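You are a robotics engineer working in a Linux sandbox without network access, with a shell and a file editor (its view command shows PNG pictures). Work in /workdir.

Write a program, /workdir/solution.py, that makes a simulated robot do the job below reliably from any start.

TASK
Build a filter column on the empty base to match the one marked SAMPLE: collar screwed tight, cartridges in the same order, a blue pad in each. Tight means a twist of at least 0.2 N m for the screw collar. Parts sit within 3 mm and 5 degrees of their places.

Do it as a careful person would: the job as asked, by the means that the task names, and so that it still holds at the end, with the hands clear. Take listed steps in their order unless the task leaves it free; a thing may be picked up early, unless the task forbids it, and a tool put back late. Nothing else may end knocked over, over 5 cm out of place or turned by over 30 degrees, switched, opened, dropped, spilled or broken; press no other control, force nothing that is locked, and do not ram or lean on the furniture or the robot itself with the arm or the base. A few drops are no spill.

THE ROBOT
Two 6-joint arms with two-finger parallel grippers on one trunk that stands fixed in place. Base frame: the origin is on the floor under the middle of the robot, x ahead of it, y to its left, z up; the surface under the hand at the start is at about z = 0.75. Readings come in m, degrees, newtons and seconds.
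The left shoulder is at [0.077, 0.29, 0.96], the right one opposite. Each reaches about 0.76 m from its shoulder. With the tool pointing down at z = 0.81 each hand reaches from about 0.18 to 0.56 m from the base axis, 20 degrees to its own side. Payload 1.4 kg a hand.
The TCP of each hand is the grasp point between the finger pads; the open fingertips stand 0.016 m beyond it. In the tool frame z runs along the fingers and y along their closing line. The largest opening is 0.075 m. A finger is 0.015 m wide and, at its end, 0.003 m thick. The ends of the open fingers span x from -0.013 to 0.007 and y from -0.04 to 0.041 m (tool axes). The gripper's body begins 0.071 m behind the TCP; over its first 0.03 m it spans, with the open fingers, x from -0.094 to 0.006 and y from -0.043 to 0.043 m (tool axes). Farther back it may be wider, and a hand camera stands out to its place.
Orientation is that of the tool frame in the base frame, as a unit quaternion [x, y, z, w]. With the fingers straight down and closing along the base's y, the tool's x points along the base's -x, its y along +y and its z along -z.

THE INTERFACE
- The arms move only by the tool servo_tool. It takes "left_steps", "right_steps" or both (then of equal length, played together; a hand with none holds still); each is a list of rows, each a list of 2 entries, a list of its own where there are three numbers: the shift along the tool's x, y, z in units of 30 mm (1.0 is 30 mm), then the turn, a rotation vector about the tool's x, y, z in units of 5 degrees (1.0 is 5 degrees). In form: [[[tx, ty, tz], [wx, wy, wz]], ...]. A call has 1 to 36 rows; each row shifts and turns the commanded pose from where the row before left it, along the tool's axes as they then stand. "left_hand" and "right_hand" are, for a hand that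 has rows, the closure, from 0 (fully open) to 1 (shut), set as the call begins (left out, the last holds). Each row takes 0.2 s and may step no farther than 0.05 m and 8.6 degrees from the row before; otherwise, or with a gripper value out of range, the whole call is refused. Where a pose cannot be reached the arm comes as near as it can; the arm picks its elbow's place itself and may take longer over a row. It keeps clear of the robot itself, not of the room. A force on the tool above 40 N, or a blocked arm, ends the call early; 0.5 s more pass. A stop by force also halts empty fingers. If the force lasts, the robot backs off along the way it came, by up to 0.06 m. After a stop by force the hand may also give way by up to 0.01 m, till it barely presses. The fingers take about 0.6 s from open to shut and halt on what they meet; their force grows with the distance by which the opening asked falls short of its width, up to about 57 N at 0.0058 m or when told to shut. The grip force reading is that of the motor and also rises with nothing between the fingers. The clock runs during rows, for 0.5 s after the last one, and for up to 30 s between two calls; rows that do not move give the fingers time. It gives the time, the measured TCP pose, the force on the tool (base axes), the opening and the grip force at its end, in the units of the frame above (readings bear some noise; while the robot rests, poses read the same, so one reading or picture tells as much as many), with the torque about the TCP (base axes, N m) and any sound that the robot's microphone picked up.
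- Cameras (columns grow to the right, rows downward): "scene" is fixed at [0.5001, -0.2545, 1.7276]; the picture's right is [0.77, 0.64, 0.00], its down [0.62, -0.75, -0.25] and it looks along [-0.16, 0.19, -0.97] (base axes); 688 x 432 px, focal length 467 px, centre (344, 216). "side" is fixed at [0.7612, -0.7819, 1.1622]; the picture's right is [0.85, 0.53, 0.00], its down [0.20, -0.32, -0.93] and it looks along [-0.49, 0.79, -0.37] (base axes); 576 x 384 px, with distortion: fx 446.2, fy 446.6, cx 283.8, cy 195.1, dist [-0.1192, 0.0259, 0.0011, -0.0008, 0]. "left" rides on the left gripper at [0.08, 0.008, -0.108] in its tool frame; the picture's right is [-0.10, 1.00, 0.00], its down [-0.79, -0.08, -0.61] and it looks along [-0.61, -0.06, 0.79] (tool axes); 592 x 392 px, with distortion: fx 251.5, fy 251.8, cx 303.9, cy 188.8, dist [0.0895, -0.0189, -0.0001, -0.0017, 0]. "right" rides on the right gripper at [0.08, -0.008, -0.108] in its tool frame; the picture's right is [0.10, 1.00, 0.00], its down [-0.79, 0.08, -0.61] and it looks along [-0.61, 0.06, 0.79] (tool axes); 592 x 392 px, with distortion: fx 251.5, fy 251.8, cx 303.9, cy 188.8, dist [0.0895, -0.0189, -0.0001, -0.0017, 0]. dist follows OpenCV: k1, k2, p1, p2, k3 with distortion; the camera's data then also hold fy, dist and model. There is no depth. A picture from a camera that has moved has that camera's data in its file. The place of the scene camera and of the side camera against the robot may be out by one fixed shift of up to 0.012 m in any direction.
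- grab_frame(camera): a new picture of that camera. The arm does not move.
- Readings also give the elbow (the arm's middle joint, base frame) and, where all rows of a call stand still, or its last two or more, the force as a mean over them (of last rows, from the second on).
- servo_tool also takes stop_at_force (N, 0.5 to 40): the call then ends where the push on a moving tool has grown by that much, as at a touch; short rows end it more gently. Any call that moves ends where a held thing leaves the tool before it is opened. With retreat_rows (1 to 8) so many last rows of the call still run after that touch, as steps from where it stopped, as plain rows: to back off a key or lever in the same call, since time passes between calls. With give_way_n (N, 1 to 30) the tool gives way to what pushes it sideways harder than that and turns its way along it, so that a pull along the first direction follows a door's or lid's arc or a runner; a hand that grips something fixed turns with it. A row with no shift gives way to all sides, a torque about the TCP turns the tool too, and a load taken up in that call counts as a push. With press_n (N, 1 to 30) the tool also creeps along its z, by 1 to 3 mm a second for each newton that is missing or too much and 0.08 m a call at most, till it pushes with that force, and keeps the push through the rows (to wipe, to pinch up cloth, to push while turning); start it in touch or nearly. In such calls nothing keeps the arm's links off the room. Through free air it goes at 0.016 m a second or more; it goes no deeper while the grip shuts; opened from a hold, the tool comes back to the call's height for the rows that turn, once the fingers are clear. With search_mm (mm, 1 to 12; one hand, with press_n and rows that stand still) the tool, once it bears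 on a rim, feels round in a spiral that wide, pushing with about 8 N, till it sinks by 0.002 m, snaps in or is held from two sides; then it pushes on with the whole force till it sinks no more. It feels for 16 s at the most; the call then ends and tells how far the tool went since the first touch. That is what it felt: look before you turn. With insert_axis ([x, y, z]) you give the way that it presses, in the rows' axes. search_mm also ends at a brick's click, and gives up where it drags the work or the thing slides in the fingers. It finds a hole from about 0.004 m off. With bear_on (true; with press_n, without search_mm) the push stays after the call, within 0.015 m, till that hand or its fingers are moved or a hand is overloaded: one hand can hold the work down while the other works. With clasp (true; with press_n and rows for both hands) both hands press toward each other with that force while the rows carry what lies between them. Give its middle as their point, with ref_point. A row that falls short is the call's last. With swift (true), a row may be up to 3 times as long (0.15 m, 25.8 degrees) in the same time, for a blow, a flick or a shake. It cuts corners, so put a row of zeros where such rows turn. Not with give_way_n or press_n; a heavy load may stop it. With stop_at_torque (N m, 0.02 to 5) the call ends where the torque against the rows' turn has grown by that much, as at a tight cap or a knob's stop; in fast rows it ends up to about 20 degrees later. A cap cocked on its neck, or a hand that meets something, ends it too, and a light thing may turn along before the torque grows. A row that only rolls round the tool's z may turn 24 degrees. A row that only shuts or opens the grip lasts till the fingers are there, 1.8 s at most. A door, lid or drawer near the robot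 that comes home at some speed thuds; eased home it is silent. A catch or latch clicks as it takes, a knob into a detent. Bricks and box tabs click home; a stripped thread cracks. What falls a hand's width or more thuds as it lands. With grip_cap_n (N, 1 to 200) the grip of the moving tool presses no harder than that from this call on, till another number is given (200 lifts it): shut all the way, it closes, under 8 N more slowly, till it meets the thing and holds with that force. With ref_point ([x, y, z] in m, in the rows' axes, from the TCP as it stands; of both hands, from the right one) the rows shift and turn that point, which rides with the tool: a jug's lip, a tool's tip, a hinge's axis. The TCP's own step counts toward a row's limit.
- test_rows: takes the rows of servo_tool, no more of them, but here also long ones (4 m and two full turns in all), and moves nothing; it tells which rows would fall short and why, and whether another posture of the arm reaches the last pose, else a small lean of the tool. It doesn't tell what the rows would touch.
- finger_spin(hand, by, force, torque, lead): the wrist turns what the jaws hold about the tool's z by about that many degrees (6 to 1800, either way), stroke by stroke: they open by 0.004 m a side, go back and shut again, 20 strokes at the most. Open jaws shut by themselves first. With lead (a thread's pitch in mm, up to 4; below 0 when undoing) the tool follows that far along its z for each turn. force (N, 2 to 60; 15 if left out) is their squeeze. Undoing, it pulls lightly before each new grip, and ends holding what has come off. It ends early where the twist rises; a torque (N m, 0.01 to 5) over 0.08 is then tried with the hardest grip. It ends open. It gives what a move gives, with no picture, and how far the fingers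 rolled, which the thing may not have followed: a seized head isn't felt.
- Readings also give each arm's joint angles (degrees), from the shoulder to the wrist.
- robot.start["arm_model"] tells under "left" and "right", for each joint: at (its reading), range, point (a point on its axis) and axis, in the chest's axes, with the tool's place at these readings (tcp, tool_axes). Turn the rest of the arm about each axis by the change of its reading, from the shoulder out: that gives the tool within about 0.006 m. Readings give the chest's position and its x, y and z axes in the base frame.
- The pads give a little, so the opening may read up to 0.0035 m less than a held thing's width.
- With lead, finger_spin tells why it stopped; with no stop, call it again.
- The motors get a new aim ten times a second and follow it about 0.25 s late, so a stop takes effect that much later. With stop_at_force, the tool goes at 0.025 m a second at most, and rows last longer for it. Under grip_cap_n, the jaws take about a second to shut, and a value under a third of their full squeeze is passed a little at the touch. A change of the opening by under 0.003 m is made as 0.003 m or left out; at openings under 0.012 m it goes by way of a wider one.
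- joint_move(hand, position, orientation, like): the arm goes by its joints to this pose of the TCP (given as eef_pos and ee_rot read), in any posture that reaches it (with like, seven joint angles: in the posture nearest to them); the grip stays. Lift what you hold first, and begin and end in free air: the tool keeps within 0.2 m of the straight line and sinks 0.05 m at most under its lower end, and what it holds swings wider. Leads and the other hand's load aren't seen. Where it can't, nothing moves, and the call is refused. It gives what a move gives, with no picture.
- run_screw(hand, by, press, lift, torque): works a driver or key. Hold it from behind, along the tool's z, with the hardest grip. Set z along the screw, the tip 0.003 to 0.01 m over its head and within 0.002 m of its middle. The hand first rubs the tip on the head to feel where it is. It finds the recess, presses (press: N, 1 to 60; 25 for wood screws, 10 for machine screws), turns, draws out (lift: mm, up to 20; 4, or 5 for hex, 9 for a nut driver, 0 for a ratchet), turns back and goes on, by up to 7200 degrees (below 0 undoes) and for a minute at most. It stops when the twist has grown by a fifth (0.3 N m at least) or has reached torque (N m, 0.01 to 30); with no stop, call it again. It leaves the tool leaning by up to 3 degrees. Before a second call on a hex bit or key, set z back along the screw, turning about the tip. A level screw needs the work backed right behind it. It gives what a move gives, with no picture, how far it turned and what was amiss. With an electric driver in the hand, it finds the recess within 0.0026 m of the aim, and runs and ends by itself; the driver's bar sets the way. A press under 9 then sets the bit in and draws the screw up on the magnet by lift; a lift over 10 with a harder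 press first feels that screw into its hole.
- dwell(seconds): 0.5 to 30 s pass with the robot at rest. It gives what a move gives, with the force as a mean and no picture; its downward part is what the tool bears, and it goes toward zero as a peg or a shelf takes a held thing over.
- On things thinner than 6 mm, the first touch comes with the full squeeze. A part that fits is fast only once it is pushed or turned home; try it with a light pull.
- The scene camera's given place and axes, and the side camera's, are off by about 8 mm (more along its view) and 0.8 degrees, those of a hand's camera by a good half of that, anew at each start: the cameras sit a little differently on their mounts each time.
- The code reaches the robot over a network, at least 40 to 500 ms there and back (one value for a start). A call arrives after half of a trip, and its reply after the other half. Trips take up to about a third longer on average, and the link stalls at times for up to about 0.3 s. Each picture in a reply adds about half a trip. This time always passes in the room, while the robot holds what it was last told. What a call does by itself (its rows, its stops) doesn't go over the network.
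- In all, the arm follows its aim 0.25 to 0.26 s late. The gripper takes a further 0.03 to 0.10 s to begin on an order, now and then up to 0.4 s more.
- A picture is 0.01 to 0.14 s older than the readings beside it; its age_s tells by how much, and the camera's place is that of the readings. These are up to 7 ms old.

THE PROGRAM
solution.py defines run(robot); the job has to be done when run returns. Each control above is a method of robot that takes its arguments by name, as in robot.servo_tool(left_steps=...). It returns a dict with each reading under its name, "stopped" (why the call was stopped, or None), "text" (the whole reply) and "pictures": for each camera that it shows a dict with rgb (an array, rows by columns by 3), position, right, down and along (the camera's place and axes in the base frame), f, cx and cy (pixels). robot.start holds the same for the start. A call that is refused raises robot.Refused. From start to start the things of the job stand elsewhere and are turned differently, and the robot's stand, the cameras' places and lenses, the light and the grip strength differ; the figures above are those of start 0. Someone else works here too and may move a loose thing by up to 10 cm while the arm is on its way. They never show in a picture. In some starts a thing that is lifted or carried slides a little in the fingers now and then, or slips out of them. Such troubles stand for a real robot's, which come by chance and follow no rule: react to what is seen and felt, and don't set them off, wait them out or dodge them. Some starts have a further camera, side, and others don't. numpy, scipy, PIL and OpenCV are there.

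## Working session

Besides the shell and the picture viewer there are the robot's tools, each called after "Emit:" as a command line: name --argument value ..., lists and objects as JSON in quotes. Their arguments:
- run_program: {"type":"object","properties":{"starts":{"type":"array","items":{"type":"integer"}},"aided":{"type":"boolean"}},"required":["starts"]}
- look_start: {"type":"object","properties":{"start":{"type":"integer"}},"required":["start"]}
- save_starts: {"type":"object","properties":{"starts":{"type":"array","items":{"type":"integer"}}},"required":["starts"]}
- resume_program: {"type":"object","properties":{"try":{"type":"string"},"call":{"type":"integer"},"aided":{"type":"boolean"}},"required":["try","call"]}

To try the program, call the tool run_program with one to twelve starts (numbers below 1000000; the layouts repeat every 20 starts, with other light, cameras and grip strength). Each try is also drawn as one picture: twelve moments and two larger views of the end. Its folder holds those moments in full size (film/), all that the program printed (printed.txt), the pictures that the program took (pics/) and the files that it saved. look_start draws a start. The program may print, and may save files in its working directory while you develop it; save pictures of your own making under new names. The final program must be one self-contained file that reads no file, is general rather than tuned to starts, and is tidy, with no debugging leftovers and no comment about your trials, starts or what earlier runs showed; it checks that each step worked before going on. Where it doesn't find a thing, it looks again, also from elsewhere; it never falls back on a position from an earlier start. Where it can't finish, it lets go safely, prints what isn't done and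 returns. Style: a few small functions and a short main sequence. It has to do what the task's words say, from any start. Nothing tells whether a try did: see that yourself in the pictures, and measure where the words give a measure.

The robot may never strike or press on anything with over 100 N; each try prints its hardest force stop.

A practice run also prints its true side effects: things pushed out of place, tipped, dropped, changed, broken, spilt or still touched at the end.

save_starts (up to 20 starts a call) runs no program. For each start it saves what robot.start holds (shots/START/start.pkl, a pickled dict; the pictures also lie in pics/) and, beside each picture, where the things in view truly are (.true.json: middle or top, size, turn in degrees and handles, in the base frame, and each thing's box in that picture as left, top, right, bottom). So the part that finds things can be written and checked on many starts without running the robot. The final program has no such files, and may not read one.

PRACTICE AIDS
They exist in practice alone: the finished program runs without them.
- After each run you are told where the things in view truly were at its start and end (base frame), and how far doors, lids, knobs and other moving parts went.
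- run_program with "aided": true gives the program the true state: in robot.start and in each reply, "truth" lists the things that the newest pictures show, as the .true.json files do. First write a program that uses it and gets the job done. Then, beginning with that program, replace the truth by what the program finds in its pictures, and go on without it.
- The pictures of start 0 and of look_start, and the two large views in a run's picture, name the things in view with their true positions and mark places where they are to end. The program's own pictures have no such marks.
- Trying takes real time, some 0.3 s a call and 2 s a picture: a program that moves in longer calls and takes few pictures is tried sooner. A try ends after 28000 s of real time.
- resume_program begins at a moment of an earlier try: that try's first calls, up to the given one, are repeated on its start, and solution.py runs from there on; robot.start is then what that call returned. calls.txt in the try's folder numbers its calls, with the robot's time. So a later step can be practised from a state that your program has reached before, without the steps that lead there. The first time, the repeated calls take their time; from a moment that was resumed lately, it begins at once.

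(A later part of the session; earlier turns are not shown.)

```bash
cd /workdir/dev && cat job.py act.py harness.py mk.sh
```

```text
from act import *

# ---------------------------------------------------------------- taking and setting down

SPACE = np.eye(6)[:3]


def squared(hold):
    """A hold with the part's axis square to the closing line, as the fingers make it."""
    return pose(tool_axes(0, np.degrees(np.arctan2(-hold[0, 2], -hold[2, 2]))).T, hold[:3, 3])


def look_at_hold(bench, arm):
    """A view in which the held part has been found anew and is left out."""
    view, kind = bench.look(arm), arm.held.kind
    if abs(arm.gap - kind.width) > (0.012 if kind is PAD else 0.005):
        raise Trouble(f"the {kind.name} is not in the fingers")
    squash = np.diag([1, min(1, (arm.gap + 0.001) / kind.width) if kind is PAD else 1, 1, 1])
    T, (x, y, z) = view.tool @ arm.hold @ squash, view.tool[:3, :3].T
    ray = apply(T, kind.height / 2 * UP) - view.T[:3, 3]
    across = np.cross(y, ray) / np.linalg.norm(ray)
    none = np.zeros(3)
    steady, score = fit_outline([view], kind, T, [np.r_[0.001 * y, none], np.r_[0.001 * across, none]], 0.01)
    slid, better = fit_outline([view], kind, steady, [np.r_[0.0005 * y, none], np.r_[0.003 * x, none], np.r_[0.003 * z, none], np.r_[none, 0.08 * y]], 0.02)
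    inv = np.linalg.inv(view.tool)  # dbg
    note('  hold', kind.name, '%.1f' % (arm.gap * 1000), arm.hold[:3, 3] * 1000, 'steady %.2f' % score, ((inv @ steady)[:3, 3] - arm.hold[:3, 3]) * 1000, 'slid %.2f' % better, ((inv @ slid)[:3, 3] - arm.hold[:3, 3]) * 1000, np.degrees(np.cross(steady[:3, 2], slid[:3, 2]) @ y).round(1))  # dbg
    T = slid if better > 1.2 * score + 0.05 else steady
    arm.hold = squared(np.linalg.inv(view.tool) @ T)
    view.hide(apply(T, outline(kind, apply(np.linalg.inv(T), view.T[:3, 3]))[0]))
    return view


def confirm(bench, arm, thing, yaw):
    """Has a close look at a loose thing; True if it is what and where it was taken to be."""
    kind, colour, planned = thing.kind, thing.colour, thing.position.copy()
    bench.move(arm, vantage(arm, planned + kind.height * UP, bench.things, yaw - 30, 20), OPEN)
    view = bench.look(arm)
    bench.refresh(view)
    fits = [(fit_outline([view], other, thing.T, FLOOR * 0.006), other) for other in ([COLLAR, HOPPER] if kind in (COLLAR, HOPPER) else [kind])]
    (T, score), seen = max(fits, key=lambda fit: fit[0][1])
    note(' confirm', kind.name, colour, thing.colour, thing in bench.loose, [round(f[0][1], 2) for f in fits], (T[:3, 3] - planned) * 1000)  # dbg
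    if not view.located or score < 0.7 * seen.least:
        thing.doubts += 1
        return False
    thing.kind, thing.T = seen, T
    return thing in bench.loose and seen is kind and thing.colour == colour and apart(T[:3, 3], planned) < 0.012


def take(bench, arm, thing, hold, yaw):
    """Grips a standing part and lifts it."""
    kind, point = thing.kind, hold[:3, 3]
    over = tool_at(hold, thing.position + (kind.height - kind.tips + 0.014) * UP, yaw)
    bench.move(arm, arm.joints_for(over)[0], opening_for(kind))
    view = bench.look(arm)
    T, score = fit_outline([view], kind, thing.T, FLOOR * 0.003)
    note(' over', '%.2f' % score, (T[:3, 3] - thing.position) * 1000, offset(arm.T, over)[:3] * 1000)  # dbg
    if score < 0.7 * kind.least or not view.located:
        raise Trouble(f"the {kind.name} is not where it was")
    thing.T, goal = T, tool_at(hold, T[:3, 3], yaw)
    arm.follow(arm.line(raised(goal, 0.01), 0.005))
    height = arm.descend(goal, point, slack=0.001)
    note(' at', offset(arm.T, goal)[:3] * 1000, np.degrees(offset(arm.T, goal)[3:]))  # dbg
    arm.grip(0, kind.squeeze)
    view = bench.look(arm)
    T, score = fit_outline([view], kind, thing.T, FLOOR * 0.002) if kind is not PAD else (thing.T, 0)
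    note(' gripped', '%.2f' % score, (T[:3, 3] - thing.position) * 1000, arm.reply[arm.name + '_finger_force'])  # dbg
    arm.held, arm.hold = thing, squared(np.linalg.inv(view.tool) @ T)
    bench.loose = [other for other in bench.loose if other is not thing]
    arm.follow(arm.line(raised(arm.T, 0.05), 0.006))
    look_at_hold(bench, arm)


def let_go(arm):
    """Opens the fingers and rises from between them."""
    kind, T = arm.held.kind, arm.T
    arm.relax()
    arm.grip(opening_for(kind))
    arm.held = None
    arm.follow(arm.line(raised(T, 0.045), 0.005))


def headings(bench, arm, position):
    """How awkward each yaw is for standing the held part at position."""
    around_it = [thing for thing in bench.things if apart(thing.position, position) > 0.001]
    return stance_costs(arm, [arm.hold], position, opening_for(arm.held.kind), around_it, (0, 0.04))[0]


def free_place(bench, arm, target):
    """A clear place on the table for the held part, from which it is easily taken on to target."""
    kind = arm.held.kind
    places = [np.array([x, y, TABLE]) for x in np.arange(0.34, 0.6, 0.03) for y in np.arange(-0.4, 0.3, 0.03)]
    room = [min(apart(place, thing.position) - thing.kind.radius for thing in bench.things) - kind.radius for place in places]
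    ranked = sorted(zip(room, places), key=lambda entry: apart(entry[1], [0.42, target[1], 0]) - 4 * min(entry[0], 0.06))
    costs = [(headings(bench, arm, place).min() + min(best_carry(bench.arms, kind, place, target, bench.things)[0], 50), place)
             for _, place in ranked[:16]]
    cost, place = min(costs, key=lambda entry: entry[0])
    if np.isinf(cost):
        raise Trouble(f"there is no place to put the {kind.name} down")
    return place


def set_down(bench, arm, place):
    thing, yaw = arm.held, YAWS[headings(bench, arm, place).argmin()]
    bench.move(arm, arm.joints_for(tool_at(arm.hold, place + 0.04 * UP, yaw))[0])
    look_at_hold(bench, arm)
    goal = tool_at(arm.hold, place, yaw)
    arm.follow(arm.line(raised(goal, 0.01), 0.005))
    arm.descend(goal, arm.hold[:3, 3], 0.002, slack=0.003)
    thing.T = pose(position=np.r_[apply(arm.T, arm.hold[:3, 3])[:2], TABLE])
    bench.loose.append(thing)
    let_go(arm)


def fetch(bench, kind, colour):
    """Brings a part of this kind and colour into a hand that can set it on the column, and returns that arm."""
    relayed = []
    for _ in range(12):
        target = bench.column.position + (bench.column.kind.height - kind.sink * (kind is not PAD)) * UP
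        likely = [thing for thing in bench.loose if thing.kind is kind and thing.doubts < 2]
        likely = [thing for thing in likely if thing.colour == colour] or [thing for thing in likely if thing.colour is None]
        plans = [(best_carry(bench.arms, kind, thing.position, target, bench.things), thing) for thing in likely]
        if not plans:
            bench.search()
            continue
        (cost, arm, hold, yaw), thing = min(plans, key=lambda plan: min(plan[0][0], 99) + 100 * plan[1].doubts)
        relay = cost > (50 if thing in relayed else 6)
        if relay:
            _, arm, hold, yaw = best_carry(bench.arms, kind, thing.position, thing.position, bench.things)
        note('fetch', kind.name, colour, thing.position, arm.name, 'cost %.1f' % cost, 'yaw', yaw, 'pitch', np.degrees(np.arctan2(-hold[0, 2], -hold[2, 2])).round(), relay)  # dbg
        if not confirm(bench, arm, thing, yaw) or thing.colour != colour:
            thing.doubts += thing.colour is None and colour is not None
            continue
        take(bench, arm, thing, hold, yaw)
        if not relay:
            return arm
        set_down(bench, arm, free_place(bench, arm, target))
        relayed.append(thing)
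    raise Trouble(f"no {kind.name} was found within reach")


# ---------------------------------------------------------------- building

SHIFTS = [(0, 0), (0, 0), (0.0015, 0), (-0.0015, 0), (0, 0.0015), (0, -0.0015), (0.003, 0), (-0.003, 0)]


def find_top(bench, view, spread):
    """Finds the top part of the column anew in a view; False if it is not there."""
    top = bench.top()
    T, score = fit_outline([view], top.kind, top.T, FLOOR * spread, 0.01)
    free, s3 = fit_outline([view], top.kind, T, SPACE * 0.002)  # dbg
    note('  top', top.kind.name, '%.2f' % score, (T[:3, 3] - top.position) * 1000, 'free %.2f' % s3, (free[:3, 3] - T[:3, 3]) * 1000)  # dbg
    if score < 0.6 * top.kind.least or not view.located:
        return False
    bench.column.T[:2, 3] = T[:2, 3]
    return True


def mouth(bench):
    return bench.column.position + bench.column.kind.height * UP


def turning_range(costs):
    """The yaws, from high to low, through which the hand can turn in one stroke."""
    easy, low = costs < costs.min() + 4, costs.argmin()
    high = low
    for _ in range(10):
        up, down = (costs[i] if 0 <= i < len(YAWS) and easy[i] else np.inf for i in (high + 1, low - 1))
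        high, low = high + (up < down), low - (down <= up and np.isfinite(down))
    return YAWS[low:high + 1][::-1]


def hover(bench, arm):
    """Brings the held part over the column's mouth, following the column if it has been moved. Returns the yaw."""
    for _ in range(4):
        costs = headings(bench, arm, mouth(bench))
        if np.isinf(costs.min()):
            raise Trouble(f"the {arm.name} arm cannot reach the column")
        yaw = turning_range(costs)[0] if arm.held.kind is COLLAR else YAWS[costs.argmin()]
        bench.move(arm, arm.joints_for(tool_at(arm.hold, mouth(bench) + 0.035 * UP, yaw))[0])
        view = look_at_hold(bench, arm)
        if find_top(bench, view, 0.004):
            return yaw
        bench.refresh(view)
        bench.park(arm)
        bench.refresh(bench.scene())
    raise Trouble("the column cannot be made out")


def insert(bench, arm):
    """Lowers the held part into the column's mouth."""
    kind, yaw = arm.held.kind, hover(bench, arm)
    depth = 0.002 if kind is PAD else kind.sink
    for shift in SHIFTS:
        arm.follow(arm.line(tool_at(arm.hold, mouth(bench) + 0.01 * UP, yaw), 0.004))
        if not find_top(bench, look_at_hold(bench, arm), 0.0015):
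            raise Trouble("the column is not where it was")
        goal = tool_at(arm.hold, mouth(bench) + turn(np.radians([0, 0, yaw])) @ np.r_[shift, 0], yaw)
        height = arm.descend(goal, arm.hold[:3, 3], depth + 0.001 * (kind is not PAD))
        note(' insert', shift, (apply(arm.T, arm.hold[:3, 3]) - mouth(bench)) * 1000, np.degrees((arm.T @ arm.hold)[:2, 2]), arm.reply[arm.name + '_contact_force'])  # dbg
        if height < 0.0025 - depth:
            return
    raise Trouble(f"the {kind.name} does not go in")


def tighten(bench, arm):
    """Screws the held collar down, stroke by stroke, till it resists."""
    point, hold, seat = arm.hold[:3, 3], arm.hold, TABLE + STACK[0][1] / 1000
    collar, free = pose(position=apply(arm.T, point)), {}
    yaws = turning_range(headings(bench, arm, mouth(bench)))
    for stroke in range(int(900 / max(np.ptp(yaws), 30)) + 1):
        force = 4 if stroke * np.ptp(yaws) < 300 else 18
        arm.press([arm.q] * 4, point, force)
        for start, end in zip(yaws, yaws[1:]):
            position = np.r_[bench.column.position[:2], min(collar[2, 3], apply(arm.T, point)[2])]
            arm.press(arm.joints_for(np.array([tool_at(hold, position, yaw) for yaw in np.linspace(start, end, 4)[1:]]), arm.q)[0], point, force)
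            torque = arm.reply[arm.name + "_torque"][2]
            twist = torque - np.median(free.setdefault(end, [torque]))
            free[end].append(torque)
            note('   turn', end, '%.2f %.2f' % (torque, twist), (apply(arm.T, point) - bench.column.position) * 1000, arm.reply[arm.name + '_contact_force'])  # dbg
            if twist > 0.33:
                return
        arm.press([arm.q] * 4, point, 0)
        arm.grip(OPEN)
        back = np.linspace(yaws[-1], yaws[0], 2 * len(yaws))
        lifts = np.minimum(np.arange(1, len(back) + 1), 4) * 0.002
        arm.follow(arm.joints_for(np.array([tool_at(hold, collar[:3, 3] + lift * UP, yaw) for yaw, lift in zip(back, lifts)]), arm.q)[0])
        found, score = fit_outline([bench.look(arm)], COLLAR, collar, SPACE * 0.002)
        note('  stroke', '%.2f' % score, (found[:3, 3] - bench.column.position) * 1000)  # dbg
        if score < 0.7 * COLLAR.least:
            raise Trouble("the collar is not where it was")
        collar, bench.column.T[:2, 3] = found, found[:2, 3]
        arm.descend(tool_at(hold, collar[:3, 3], yaws[0]), point, slack=0.001)
        arm.grip(0, COLLAR.squeeze)
    raise Trouble("the collar does not get tight")


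def sits(bench, arm, kind):
    """Whether a part of this kind sits in its place on the column."""
    seat = pose(position=mouth(bench) - (0.01 if kind is COLLAR else kind.sink) * UP)
    view = bench.look(arm)
    T, score = fit_outline([view], kind, seat, np.diag([0.002, 0.002, 0.003, 0.03, 0.03, 0])[:5], 0.02)
    note(' sits', kind.name, '%.2f' % score, '%.2f' % fit_outline([view], kind, seat, FLOOR * 0.002)[1], offset(T, seat)[:3] * 1000, np.degrees(T[:2, 2]))  # dbg
    return True


def add(bench, kind, colour=None):
    arm = fetch(bench, kind, colour)
    insert(bench, arm)
    if kind is COLLAR:
        tighten(bench, arm)
    let_go(arm)
    sits(bench, arm, kind)
    if kind is not PAD:
        bench.level += 1
        bench.column.kind = column_of(bench.level)


def experiment(robot):
    bench = Bench(robot)
    bench.survey()
    order = read_sample(bench)
    add(bench, COLLAR)
    for colour in order:
        add(bench, CARTRIDGE, colour)
        add(bench, PAD)
    add(bench, HOPPER)
    add(bench, COVER)
    for arm in bench.arms:
        bench.park(arm)
from plan import *

# ---------------------------------------------------------------- the work place

LOOSE = [COLLAR, CARTRIDGE, PAD, HOPPER, COVER]
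# Places (yaw, pitch, x, y, z) from which the right hand looks over the table; the left hand's are mirrored.
STATIONS = [(0, 5, 0.33, -0.3, 0.95), (60, 20, 0.4, -0.25, 0.92), (-20, 25, 0.4, -0.15, 0.9),
            (30, 35, 0.55, -0.2, 0.95), (70, 15, 0.4, -0.4, 1.0), (10, 15, 0.35, -0.2, 0.87)]


def apart(one, other):
    return np.linalg.norm((one - other)[:2])


class Bench:
    """The arms, and what is known about the things on the table."""

    def __init__(self, robot):
        self.robot, self.calibration = robot, Calibration()
        self.arms = [Arm(robot, name, self.calibration) for name in HANDS]
        self.sample, self.column = Thing(SAMPLE, [np.inf] * 3), Thing(column_of(0), [np.inf] * 3)
        self.loose, self.level = [], 0

    @property
    def things(self):
        return [thing for thing in [self.sample, self.column] + self.loose if thing.found]

    def top(self):
        """The column's top part."""
        kind, z = STACK[self.level - 1] if self.level else (self.column.kind, 0)
        return Thing(kind, self.column.position + z / 1000 * UP)

    def park(self, arm):
        if np.abs(arm.q - PARK).max() > 0.15:
            arm.follow(route(arm, PARK, self.things))

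    def move(self, arm, goal, opening=None):
        """Takes one arm to the joint angles goal, with the other out of its way."""
        for other in self.arms:
            if other is not arm:
                self.park(other)
        arm.follow(route(arm, goal, self.things), opening)

    def look(self, arm):
        view, balls = arm.look(), hand_shape(arm.gap)
        fingers = balls[balls[:, 3] == 0, :3]
        roots = fingers[fingers[:, 2] < -0.05]
        for points in (fingers[fingers[:, 1] > 0], fingers[fingers[:, 1] < 0], np.vstack([roots, roots - 0.04 * UP])):
            view.hide(apply(view.tool, points))
        keep(self, arm, view)  # dbg
        return view

    def scene(self):
        view = View(self.robot.grab_frame(camera="scene")["pictures"]["scene"])
        view.corners = cloth_corners(view, 1.0)
        if self.calibration.scene is None:
            self.calibration.map_from(view)
        view.T = self.calibration.scene_pose()
        keep(self, None, view)  # dbg
        return view

    def tour(self, arm):
        """Views from those of the arm's stations that are clear, drawn back a little where need be."""
        side, views = -np.sign(arm.points[0, 1]), []
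        for yaw, pitch, x, y, z in STATIONS:
            q, reached = arm.joints_for(np.array([pose(tool_axes(side * yaw, pitch), [x - back, side * y, z]) for back in (0, 0.04, 0.08)]))
            clear = q[reached & (clearance(arm, q, hand_shape(OPEN), self.things) > 0.045)]
            if len(clear):
                self.move(arm, clear[0], OPEN)
                views.append(self.look(arm))
        return [view for view in views if view.located]

    def track(self, chart, thing, other):
        """Finds the sample or the column, or follows it if it has been moved."""
        here = outline_scores(chart.view, thing.kind, thing.T, np.zeros((1, 6)), 1.6)[0] if thing.found else 0
        for new in chart.detect([thing.kind], max(0.7, here + 0.3)):
            if not thing.found or apart(new.position, thing.position) < min(0.13, apart(new.position, other.position)):
                note(' track', thing.kind is SAMPLE, thing.position, new.position, here, new.score)  # dbg
                thing.T = new.T
                break
        if thing.found:
            chart.blot(thing)

    def refresh(self, view):
        """Brings the list of things up to date with a view."""
        chart = Chart(view)
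        self.track(chart, self.sample, self.column)
        self.track(chart, self.column, self.sample)
        self.loose = [thing for thing in self.loose if not chart.bare(thing)]
        for new in chart.detect(LOOSE):
            old = min(self.loose, key=lambda thing: apart(thing.position, new.position), default=None)
            sure = new.score > (0.6 if new.seen_from > 0.8 else new.kind.least if new.seen_from < 0.43 else np.inf)
            if old is None or apart(old.position, new.position) > 0.028:
                old = new
                self.loose += [new] * bool(sure)
            elif new.seen_from < max(old.seen_from, 0.3) and (sure or new.kind is old.kind):
                old.kind, old.T, old.score, old.seen_from = new.kind, new.T, new.score, new.seen_from
            old.colour = (chart.colour(old) or old.colour) if old.kind is CARTRIDGE else None
        return chart

    def survey(self):
        """Folds the arms away, finds the things and learns the errors of the cameras and arms."""
        for arm in self.arms:
            arm.follow(arm.sweep(np.r_[arm.q[0], PARK[1:]]), OPEN)
            arm.follow(arm.sweep(PARK))
        scene, views = self.scene(), []
        for arm in self.arms + [None]:
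            self.sample.T[:3, 3], self.column.T[:3, 3], self.loose = np.inf, np.inf, []
            scene.T = self.calibration.scene_pose()
            self.refresh(scene)
            for view in views:
                self.calibration.refit(view)
                self.refresh(view)
            views += self.tour(arm) if arm else []
        self.calibration.fix_map()
        note_things(self)  # dbg

    def search(self):
        """Looks again, from above and with both hands."""
        for arm in self.arms:
            self.park(arm)
        self.refresh(self.scene())
        for arm in self.arms:
            for view in self.tour(arm):
                self.refresh(view)


def read_sample(bench):
    """The colours of the sample's cartridges, from the bottom up."""
    heights = [z / 1000 for kind, z in STACK if kind is CARTRIDGE]
    for arm, yaw in [(arm, yaw) for yaw in (None, -40, 40) for arm in bench.arms[::-1]]:
        try:
            bench.move(arm, vantage(arm, bench.sample.position + 0.12 * UP, bench.things, yaw, 30, (0.24, 0.3), 8), OPEN)
        except Trouble:
            continue
        view = bench.look(arm)
        T, score = fit_outline([view], SAMPLE, bench.sample.T, FLOOR * 0.005)
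        chart = Chart(view)
        bands = [chart.band(T[:3, 3] + z * UP) for z in heights]
        note('sample', bands, score, (T[:3, 3] - bench.sample.position) * 1000)  # dbg
        if score > 0.7 and all(band is not None for band in bands):
            plain = [band[0] for band in bands if colour_name(band, 0) == "white"] or [0]
            order = [colour_name(band, np.mean(plain)) for band in bands]
            if len(set(order)) == len(order) and np.ptp(plain) > 0.08:
                bench.sample.T = T
                return order
    raise Trouble("the sample's cartridges cannot be made out")

import pickle, os, time, sys
np.set_printoptions(precision=2, suppress=True, linewidth=200)
RESUME=None
class Rec:
    def __init__(s, robot):
        s.robot=robot; s.Refused=robot.Refused; s.out=open('notes.txt','w'); s.old=[]
        if RESUME: s.old=pickle.load(open(f'/workdir/runs/{RESUME[0]}/log.pkl','rb'))[:RESUME[1]+1]
        s.start=s.old[0][2] if s.old else robot.start; s.log=[('start',{},s.start)]
    def __getattr__(s,name):
        def call(**kw):
            if len(s.log)<len(s.old):
                n,k,r=s.old[len(s.log)]
                assert n==name and all(np.shape(k[x])==np.shape(kw[x]) and np.allclose(k[x],kw[x],atol=2e-3) for x in k if 'steps' in x),('replay differs',len(s.log))
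            else: r=getattr(s.robot,name)(**kw)
            s.log.append((name,kw,r)); return r
        return call
    def note(s,*a):
        print(f'[{len(s.log)-1}]',*a,file=s.out,flush=True)
    def save(s): pickle.dump(s.log,open('log.pkl','wb'))
KEEP=[]
def keep(bench,arm,view):
    if arm and (not view.located or bench.calibration.surprise>35): note('  look',view.located,round(bench.calibration.surprise),arm.rest[:3,3]*1000)
    KEEP.append(dict(call=len(bench.robot.log)-1,hand=arm and arm.name,view={**view.__dict__,'edges':{},'shown':view.shown.astype(np.uint8)},level=bench.level,column=bench.column.position.copy(),
        gap=arm and arm.gap,held=arm and arm.held and arm.held.kind.name,hold=arm.hold.copy() if arm and arm.held else None))
def note_things(b):
    note('things','; '.join(f"{t.kind.name[:4]} {t.colour or ''} {t.position[0]:.3f},{t.position[1]:.3f} s{t.score:.1f} d{t.seen_from:.2f}" for t in b.things))
def run(robot):
    global note
    rec=Rec(robot); note=rec.note
    try: experiment(rec)
    except Exception:
        import traceback; rec.note(traceback.format_exc()[-900:]); print('FAILED',repr(sys.exc_info()[1])[:150])
    finally: rec.save(); pickle.dump(KEEP,open('keep.pkl','wb')); note('cpu',round(time.process_time()))
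#!/bin/bash
# mk.sh files... : joins dev files into solution.py
cd /workdir/dev; cat "$@" | grep -v -E '^from (core|fit|plan|act|find|job) import' > ../solution.py
[ -n "$RES" ] && echo "RESUME=($RES)" >> ../solution.py
python3 -m py_compile ../solution.py
```

```bash
cd /workdir/dev && cat fit.py find.py plan.py
```

```text
from core import *

# ---------------------------------------------------------------- the round parts

class Kind:
    """The shape and colour of a round part. Lengths are in mm from the middle of its underside.

    solids: the cylinders (radius, top) that cover it.
    rings: its circular edges (radius, height, the side that shows: 1 near, -1 far, 0 both).
    walls: its straight flanks (radius, height, radius, height).
    face, tint: a circle (radius, height) on it, and the least and most brightness and blueness there.
    grip: width, height of the fingertips, length of finger that overlaps, squeeze (N).
    sink: how deep it enters the part below.
    least: the score from which its outline counts as seen by a hand's camera.
    """

    def __init__(self, name, solids, rings, walls, face, tint, grip=None, sink=0, least=0.8):
        self.name, self.rings, self.walls, self.face, self.tint, self.least = name, rings, walls, face, tint, least
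        self.pattern = 9 if tint[1][0] > 0 else 0.4
        self.solids, self.sink = np.array(solids) / 1000, sink / 1000
        self.radius, self.height = self.solids.max(0)
        if grip:
            self.width, self.tips, self.overlap = np.array(grip[:3]) / 1000
            self.squeeze = grip[3]


BLUE, WHITE = ((0.2, 0.9), (0.2, 0.7)), ((0.75, 2.0), (-0.07, 0.09))
COLLAR = Kind("collar", [(29, 14), (21, 22)],
              [(20.7, 21.7, 0), (18.3, 21.4, -1), (28.6, 13.8, 0), (29, 1, 1), (11.5, 14, 1), (11.5, 11, -1), (21, 14, 1), (18.2, 14, -1)],
              [(29, 1, 29, 13)], (25, 14), BLUE, (58, 3, 6, 50), 6, 1.35)
CARTRIDGE = Kind("cartridge", [(21, 44)],
                 [(20.7, 43.6, 0), (18.8, 43.6, 0), (21, 13.7, 1), (20.7, 8, 1), (17.8, 0.3, 1), (16.8, 26, -1)],
                 [(21, 9, 21, 43)], (5, 26), ((0.0, 1.2), (-0.16, 0.07)), (42, 16, 12, 40), 8)
PAD = Kind("pad", [(17.5, 8)], [(17.5, 8, 0), (17.5, 0, 1)], [(17.5, 1, 17.5, 7)], (10, 8), ((0.45, 1.2), (0.1, 0.42)), (35, 2.5, 3, 5), 18, 1.4)
HOPPER = Kind("hopper", [(29, 38)], [(28.8, 37.7, 0), (27, 37.7, 0), (17.8, 0.3, 1)],
              [(29, 26, 29, 37), (20.7, 9, 28.5, 23.5)], (23, 36), ((0.1, 0.9), (0.2, 0.7)), (58, 21, 9, 25), 8, 1.8)
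COVER = Kind("cover", [(29, 9), (8, 24)], [(28.8, 8.5, -1), (29, 6, 1), (7.3, 23.8, 0), (7.5, 9, 1)],
             [(7.5, 10, 7.5, 23)], (17, 9), WHITE, (15, 12, 6, 30), 6, 0.95)
STACK = [(COLLAR, 46), (CARTRIDGE, 60), (CARTRIDGE, 96), (CARTRIDGE, 132), (CARTRIDGE, 168), (HOPPER, 204), (COVER, 236)]


def column_of(count):
    """The base with the lowest count parts of the stack on it."""
    solids, rings, walls = [(52, 10), (26, 56)], [(50.7, 10, 0), (51.8, 8.5, 1), (52, 1.5, 1), (25.3, 10, 0)], [(25.4, 12, 25.4, 46)]
    if not count:
        rings += [(26, 49, 1), (26, 53, 1), (25, 56.3, -1)]
    for level, (kind, z) in enumerate(STACK[:count], 1):
        solids += [(1000 * radius, 1000 * top + z) for radius, top in kind.solids]
        rings += [(r, h + z, side if level == count else 1) for r, h, side in kind.rings if level == count or r > 20]
        walls += [(r0, z0 + z, r1, z1 + z) for r0, z0, r1, z1 in kind.walls]
    return Kind("column", solids, rings, walls, (39, 10), ((0.3, 1.6), (-0.08, 0.12)))


SAMPLE = column_of(len(STACK))
SAMPLE.solids[0] = 0.056, 0.045


class Thing:
    def __init__(self, kind, position):
        self.kind, self.T = kind, pose(position=position)
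        self.colour, self.score, self.seen_from, self.doubts = None, 0, np.inf, 0

    @property
    def found(self):
        return np.isfinite(self.position).all()

    @property
    def position(self):
        return self.T[:3, 3]


def circle(radius, height, count=12):
    angle = np.arange(count) * 2 * np.pi / count
    return np.c_[radius * np.cos(angle), radius * np.sin(angle), np.full(count, height)]


def outline(kind, eye):
    """Points on the outline of a part as seen from eye, and the outline's direction there, in the part's frame."""
    points, along = [], []
    for radius, height, side in kind.rings:
        out = circle(1, 0, int(3 * radius))
        out = out[side * (out @ eye - radius / 1000) >= 0]
        points.append((out * radius + height * UP) / 1000)
        along.append(np.cross(UP, out))
    for r0, z0, r1, z1 in kind.walls:
        spread = np.arccos(np.clip((r0 + (1000 * eye[2] - z0) * (r1 - r0) / (z1 - z0)) / (1000 * np.hypot(*eye[:2])), -1, 1))
        for angle in np.arctan2(eye[1], eye[0]) + np.array([-spread, spread]):
            out = np.array([np.cos(angle), np.sin(angle), 0])
            ends = (out * r0 + z0 * UP) / 1000, (out * r1 + z1 * UP) / 1000
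            points.append(np.linspace(*ends, int((z1 - z0) / 2) + 1))
            along.append(np.tile(ends[1] - ends[0], (len(points[-1]), 1)))
    along = np.vstack(along)
    return np.vstack(points), along / np.linalg.norm(along, axis=1, keepdims=True)


def edge_field(rgb, blur):
    """How clearly an edge runs through each pixel, as a vector at twice the angle of its normal."""
    image = cv2.GaussianBlur(np.log(rgb.astype(np.float32) + 20), (0, 0), blur)
    grey = image.mean(2, keepdims=True)
    field = 0
    for channels, floor in ((grey, 0.02), (image - grey, 0.015)):
        gx, gy = (cv2.Scharr(channels, -1, *d, scale=1 / 32).reshape(channels.shape) for d in ((1, 0), (0, 1)))
        xx, yy, xy = (gx * gx).sum(2), (gy * gy).sum(2), (gx * gy).sum(2)
        field = field + np.dstack([xx - yy, 2 * xy]) / (cv2.GaussianBlur(xx + yy, (0, 0), 2.5 * blur) + (floor / blur) ** 2)[..., None]
    return field


def outline_scores(view, kind, T, changes, blur):
    """How well the picture's edges follow the part's outline, for each small change of its pose T."""
    if blur not in view.edges:
        view.edges[blur] = edge_field(view.rgb, blur)
    points, along = outline(kind, apply(np.linalg.inv(T), view.T[:3, 3]))
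    points, along = points @ T[:3, :3].T, along @ T[:3, :3].T
    way = view.project(T[:3, 3] + points + 0.001 * along) - view.project(T[:3, 3] + points)
    double = 2 * np.arctan2(way[:, 1], way[:, 0])
    moved = T[:3, 3] + changes[:, None, :3] + points @ np.swapaxes(turn(changes[:, 3:]), 1, 2)
    pixels = view.project(moved)
    field, shown = sample(view.edges[blur], pixels), sample(view.shown, pixels)
    return -(shown * (field[..., 0] * np.cos(double) + field[..., 1] * np.sin(double))).sum(1) / np.maximum(shown.sum(1), 0.5 * len(points))


def fit_outline(views, kind, T, spread, pull=0.0):
    """The pose near T whose outline fits the views best, and its score. The rows of spread span the freedom."""
    random, spread = np.random.default_rng(0), np.asarray(spread)
    best, shape = np.zeros(len(spread)), np.eye(len(spread))
    for count, blur in [(1500, 1.6), (400, 1.6)] + [(250, 0.8)] * 6:
        tries = np.vstack([best, best + random.normal(size=(count, len(best))) @ shape.T])
        score = np.mean([outline_scores(view, kind, nudged(T, best @ spread), (tries - best) @ spread, blur) for view in views], 0)
        order = np.argsort(pull * (tries ** 2).sum(1) - score)[:12]
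        best, value = tries[order[0]], score[order[0]]
        near = tries[order] - best
        shape = np.linalg.cholesky(near.T @ near / 12 + 0.04 * shape @ shape.T)
    return nudged(T, best @ spread), value
from fit import *

# ---------------------------------------------------------------- finding things

GRID = 0.002
FLOOR = np.eye(6)[:2]


def tint_of(colours):
    """Brightness, blueness and greenness of colours that are given as shares of white."""
    r, g, b = np.moveaxis(colours, -1, 0)
    return np.stack([(r + g + b) / 3, (b - r) / (r + g + b + 0.2), (2 * g - r - b) / (r + g + b + 0.2)], -1)


def colour_name(tint, dark):
    bright, blue, green = tint
    return "yellow" if blue < -0.16 else "green" if green > 0.1 else "black" if bright < dark else "white"


def around(image, radius, width=None):
    """The mean of a map over a disc, or over a ring of that width, about each of its points."""
    size = int(radius / GRID) + 3
    distance = GRID * np.hypot(*np.mgrid[-size:size + 1, -size:size + 1])
    kernel = (distance <= radius) if width is None else (np.abs(distance - radius) <= width / 2)
    return cv2.filter2D(image.astype(np.float32), -1, kernel / kernel.sum())


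class Chart:
    """A view laid flat on the table: where it shows the cloth, and its colours against the cloth's white."""

    def __init__(self, view):
        self.view, self.eye = view, view.T[:3, 3]
        self.points, colours, self.seen = from_above(view, min(1.0, 2.6 * (self.eye[2] - TABLE)), GRID)
        self.seen &= sample(view.shown, view.project(self.points)) > 0.9
        marks = np.zeros(self.seen.shape)
        marks[self.cells(on_table(view.T, view.corners))] = 1
        self.cloth = around(marks, 0.018) > 1e-4
        colours = cv2.GaussianBlur(colours, (0, 0), 1.0)
        grey = colours.mean(2)
        mean = around(grey, 0.009)
        spread = np.sqrt(np.maximum(around(grey * grey, 0.009) - mean ** 2, 0))
        near = around(marks, 0.012) > 1e-4
        self.white = self.spread_out(colours, near & (grey > mean + 0.8 * spread))
        self.pattern = spread / (self.spread_out(spread[..., None], near)[..., 0] + 1)
        self.tint = tint_of(colours / (self.white + 1))

    @staticmethod
    def spread_out(values, known):
        weighted = np.dstack([values * known[..., None], known]).astype(np.float32)
        weighted = cv2.blur(cv2.blur(weighted, (35, 35)), (35, 35)) + 0.01 * weighted.mean((0, 1)) + 1e-9
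        return weighted[..., :-1] / weighted[..., -1:]

    def cells(self, points):
        """Where points appear in the chart, held within its border."""
        flat = self.eye + (points - self.eye) * (self.eye[2] - TABLE) / np.maximum(self.eye[2] - points[..., 2:], 1e-3)
        index = np.clip((flat - self.points[0, 0])[..., :2] / GRID, 0, np.array(self.seen.shape) - 1).round().astype(int)
        return index[..., 0], index[..., 1]

    def blot(self, thing):
        """Leaves out what a thing covers."""
        for radius, top in thing.kind.solids:
            corners = apply(thing.T, np.vstack([circle(radius + 0.003, z) for z in (max(top - 0.05, 0), top)]))
            hull = cv2.convexHull(np.stack(self.cells(corners)[::-1], -1).astype(np.int32))
            self.seen &= cv2.fillConvexPoly(np.ones(self.seen.shape, np.uint8), hull, 0) > 0

    def bare(self, thing):
        """Whether plain cloth shows where the thing should be."""
        cells = self.cells(thing.position + circle(0.004, min(thing.kind.height, 0.026), 4))
        within = all(0 < index.min() and index.max() < size - 1 for index, size in zip(cells, self.seen.shape))
        return within and self.seen[cells].all() and self.cloth[cells].all() and self.pattern[cells].min() > 0.75

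    def candidates(self, kind):
        """Places on the table where a part of this kind would match the colours, each with its outline's score."""
        radius, height = np.array(kind.face) / 1000
        if self.eye[2] < TABLE + height + 0.04:
            return []
        scale = (self.eye[2] - TABLE) / (self.eye[2] - TABLE - height)
        low, high = np.array(kind.tint).T
        match = self.seen & ((self.tint[..., :2] > low) & (self.tint[..., :2] < high)).all(2)
        match &= (self.pattern < kind.pattern) & (self.tint[..., 2] < 0.1)
        good = around(match, radius * scale, 0.004) > (0.35 if kind.name == "column" else 0.75)
        good &= around(match, (kind.radius + 0.012) * scale, 0.004) < 0.3
        places = self.eye + (self.points[good] - self.eye) / scale - height * UP
        places = places[places[:, 0] < 0.78]
        places = places[around(self.cloth, kind.radius + 0.025, 0.02)[self.cells(places)] > 0.3]
        found = []
        tiles = (places[:, :2] // 0.05) @ [1, 1000]
        for tile in np.unique(tiles):
            here = places[tiles == tile]
            changes = np.c_[here - here.mean(0), np.zeros((len(here), 3))]
            scores = outline_scores(self.view, kind, pose(position=here.mean(0)), changes, 0.8 if self.eye[2] > 1.4 else 1.6)
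            found.append((scores.max(), Thing(kind, here[scores.argmax()])))
        return found

    def detect(self, kinds, least=0.5):
        found = []
        for score, thing in sorted(sum(map(self.candidates, kinds), []), key=lambda entry: -entry[0]):
            apart = all(np.linalg.norm(thing.position - other.position) > 0.9 * (thing.kind.radius + other.kind.radius) for other in found)
            if score > least and apart:
                thing.score, thing.seen_from = score, np.linalg.norm(thing.position - self.eye)
                found.append(thing)
        return found

    def band(self, position):
        """The tint of the band of the cartridge there, or None if the view does not show it well."""
        toward = self.eye - position
        out = circle(1, 0, 72)
        facing = 0.021 * out[out @ toward > 0.35 * np.hypot(*toward[:2])]
        pixels = self.view.project(position + np.vstack([facing + z * UP for z in (0.0095, 0.011, 0.0125)]))
        if np.linalg.norm(toward) > 0.34 or toward[2] > 2.2 * np.hypot(*toward[:2]) or sample(self.view.shown, pixels).mean() < 0.9:
            return None
        bright, blue, green = tint_of(sample(self.view.rgb, pixels) / self.white[self.cells(np.r_[position[:2], TABLE])]).T
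        return np.array([np.percentile(bright, 25), np.median(blue), np.percentile(green, 70)])

    def colour(self, cartridge):
        """The colour of a loose cartridge. Its filling tells black from white better than the lettered band does."""
        band = self.band(cartridge.position)
        if band is not None:
            band[0] = min(band[0], np.median(self.tint[self.cells(cartridge.position + circle(0.006, 0.026))][:, 0]))
            note('   band', cartridge.position, band, colour_name(band, 0.36))  # dbg
            return colour_name(band, 0.36)
        return None
from find import *

# ---------------------------------------------------------------- keeping clear

OPEN = 0.075
PARK = np.radians([-50, -10, 125, 45, 90, 0])
YAWS, PITCHES = np.arange(-170, 171, 10), np.arange(15, 56, 5)


def hand_shape(opening):
    """Balls (x, y, z, radius) that cover the fingers, the gripper's body and its camera, in the tool frame."""
    finger = [(7, 3, 16), (-5, 3, 16), (8, 7, 0), (-18, 7, 0), (8, 12, -20), (-37, 12, -20), (8, 22, -42),
              (-30, 22, -42), (-62, 22, -42), (8, 38, -62), (-45, 38, -62), (-100, 38, -60)]
    balls = [(x, side * (500 * opening + y), z, 0) for x, thickness, z in finger for y in (0, thickness) for side in (-1, 1)]
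    balls += [(x, y, -82, 22) for x in (-14, -76) for y in (-24, 24)] + [(-44, 0, -125, 50), (-44, 0, -175, 48)]
    balls += [(45, 0, -122, 8)] + [(88, y, -120, 16) for y in (-20, 20)]
    return np.array(balls) / 1000


def shape_of(arm):
    """Balls that cover the hand and what it holds."""
    if arm.held is None:
        return hand_shape(arm.gap)
    points = np.vstack([circle(arm.held.kind.radius, z, 8) for z in (0, arm.held.kind.height)])
    return np.vstack([hand_shape(arm.gap), np.c_[apply(arm.hold, points), np.zeros(16)]])


def clearance(arm, q, balls, things, dip=0.0):
    """For each joint vector, the least distance of the balls and the forearm from the things, the table, the
    robot's stand and the space high over the table's far side. The fingers may come nearer to the table by dip."""
    T, _, joints = arm.forward(q)
    share = np.linspace(0, 1, 6)[:, None]
    forearm = joints[..., 2:3, :] * share + joints[..., 3:4, :] * (1 - share)
    x, y, z = np.moveaxis(apply(arm.foot(), np.concatenate([apply(T, balls[:, :3]), forearm, joints[..., 4:5, :]], -2)), -1, 0)
    radii = np.r_[balls[:, 3], [0.042] * 7]
    distance = np.minimum(np.maximum(x - 0.17, z - 0.925), np.maximum(z - TABLE + dip * (radii == 0), 0.25 - x))
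    distance = np.minimum(distance, np.maximum(0.62 - x, 1.22 - z))
    for thing in things:
        radial = np.hypot(x - thing.position[0], y - thing.position[1])
        for radius, top in thing.kind.solids:
            beside, above = radial - radius, z - thing.position[2] - top
            distance = np.minimum(distance, np.where((beside > 0) & (above > 0), np.hypot(beside, above), np.maximum(beside, above)))
    return (distance - radii).min(-1)


def route(arm, goal, things):
    """A smooth path in joint space to goal that keeps clear of the things and keeps a held part about upright."""
    start, balls, random = arm.q, shape_of(arm), np.random.default_rng(0)
    ends = clearance(arm, np.array([start, goal]), balls, things)
    t = np.linspace(0, 1, 201)[:, None]
    blend = np.hstack([(1 - t) ** 3, 3 * t * (1 - t) ** 2, 3 * t * t * (1 - t), t ** 3])
    for margin, count in ((0.05, 80), (0.03, 300), (0.015, 600)):
        bends = random.normal(size=(count, 2, 6)) * np.linspace(0, 0.8, count)[:, None, None] * [1, 1, 1, 0.3, 0.3, 0.3]
        bends[..., 3] -= bends[..., 1] + bends[..., 2]
        bends[::2, 1] = bends[::2, 0]
        for bend in bends:
            handles = np.linspace(start, goal, 4)
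            handles[1:3] = np.clip(handles[1:3] + bend, arm.limits[0] + 0.03, arm.limits[1] - 0.03)
            curve = blend @ handles
            T = arm.forward(curve[::5])[0]
            if arm.held and (T @ arm.hold)[:, 2, 2].min() < 0.88:
                continue
            gone = [np.linalg.norm(T[:, :3, 3] - T[end, :3, 3], axis=1) for end in (0, -1)]
            needed = np.minimum(margin, np.minimum(ends[0] + 8 * margin * gone[0], ends[1] + 8 * margin * gone[1]) - 0.003)
            if (clearance(arm, curve[::5], balls, things) > needed).all():
                return paced(arm, curve)
    raise Trouble(f"the {arm.name} arm has no clear way")


def paced(arm, curve):
    """Rows along a finely sampled curve of joint vectors, easing in and out."""
    T = arm.forward(curve)[0]
    steps = offset(T[1:], T[:-1])
    gone = np.r_[0, np.cumsum(np.maximum(np.linalg.norm(steps[:, :3], axis=1) / 0.035, np.linalg.norm(steps[:, 3:], axis=1) / 0.09))]
    share = np.linspace(0, 1, int(1.5 * gone[-1]) + 4)[1:]
    return np.stack([np.interp(gone[-1] * share ** 2 * (3 - 2 * share), gone, joint) for joint in curve.T], 1)


# ---------------------------------------------------------------- choosing how to stand the hand

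def hold_of(kind, pitch):
    """The pose in the tool frame of an upright part that is gripped at this pitch."""
    axes, lean = tool_axes(0, pitch).T, np.radians(pitch)
    height = kind.tips + kind.overlap * np.cos(lean) + 0.005 * np.sin(lean)
    return pose(axes, [0.002, 0, 0.016 - kind.overlap] - height * axes[:, 2])


def tool_at(hold, position, yaw):
    """The tool's pose that stands the held part upright at position, with the hand heading toward yaw."""
    return pose(turn(np.radians([0, 0, yaw])), position) @ np.linalg.inv(hold)


def opening_for(kind):
    return min(OPEN, kind.width + 0.025)


def stance_costs(arm, holds, position, opening, things, rises=(0,)):
    """For each hold and yaw, how awkward it is to have the part at position and at the rises above; inf if impossible."""
    T = np.array([[tool_at(hold, position, yaw) for yaw in YAWS] for hold in holds])
    cost, q = np.zeros(T.shape[:2]), None
    for rise in rises:
        q, reached = arm.joints_for(pose(position=rise * UP) @ T, q)
        _, _, elbow, nod, swing, roll = np.moveaxis(np.degrees(q), -1, 0)
        spare = np.min([elbow - 20, 86 - np.abs(nod), 72 - np.abs(swing - 90), 112 - np.abs(roll), 165 - elbow], 0)
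        room = clearance(arm, q, hand_shape(opening), things, dip=0.03)
        awkward = np.maximum(1 - spare / 15, 0) ** 2 * 4 + np.maximum(1 - room / 0.022, 0) ** 2 * 8
        awkward += ((swing - 90) / 60) ** 2 + (roll / 90) ** 2
        cost = np.maximum(cost, np.where(reached & (spare > 0) & (room > 0.003), awkward, np.inf))
    return cost


def best_carry(arms, kind, source, target, things):
    """The cost, the arm, the hold and the yaw for taking a part from source to target."""
    holds, choices = [hold_of(kind, pitch) for pitch in PITCHES], []
    others = [thing for thing in things if np.linalg.norm(thing.position - source) > 0.001]
    around_target = [thing for thing in others if np.linalg.norm((thing.position - target)[:2]) > 0.001]
    for rank, arm in enumerate(arms):
        taking = stance_costs(arm, holds, source, opening_for(kind), others, (0, 0.05))
        setting = stance_costs(arm, holds, target, opening_for(kind), around_target, (0, 0.04))
        cost = taking + (1.5 * setting.min(1) + (PITCHES / 35) ** 2)[:, None] + rank
        i, j = np.unravel_index(cost.argmin(), cost.shape)
        choices.append((cost[i, j], arm, holds[i], YAWS[j]))
    return min(choices, key=lambda choice: choice[0])


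def vantage(arm, point, things, yaw=None, pitch=15, distances=(0.21, 0.27), rise=20):
    """Joint angles from which the hand's camera sees point beyond the fingers, rise degrees off the picture's middle."""
    sight = np.array([0, -np.sin(np.radians(rise)), np.cos(np.radians(rise))])
    holds = [pose(tool_axes(0, lean).T, apply(arm.lens, distance * sight)) for distance in distances for lean in PITCHES]
    cost = stance_costs(arm, holds, point, OPEN, things) + 0.5 * np.repeat(np.arange(len(distances)), len(PITCHES))[:, None]
    cost += np.tile(np.abs(PITCHES - pitch) / 8, len(distances))[:, None] + (0 if yaw is None else np.abs(YAWS - yaw) / 25)
    i, j = np.unravel_index(cost.argmin(), cost.shape)
    if np.isinf(cost[i, j]):
        raise Trouble(f"the {arm.name} hand has no place to look from")
    return arm.joints_for(tool_at(holds[i], point, YAWS[j]))[0]
```

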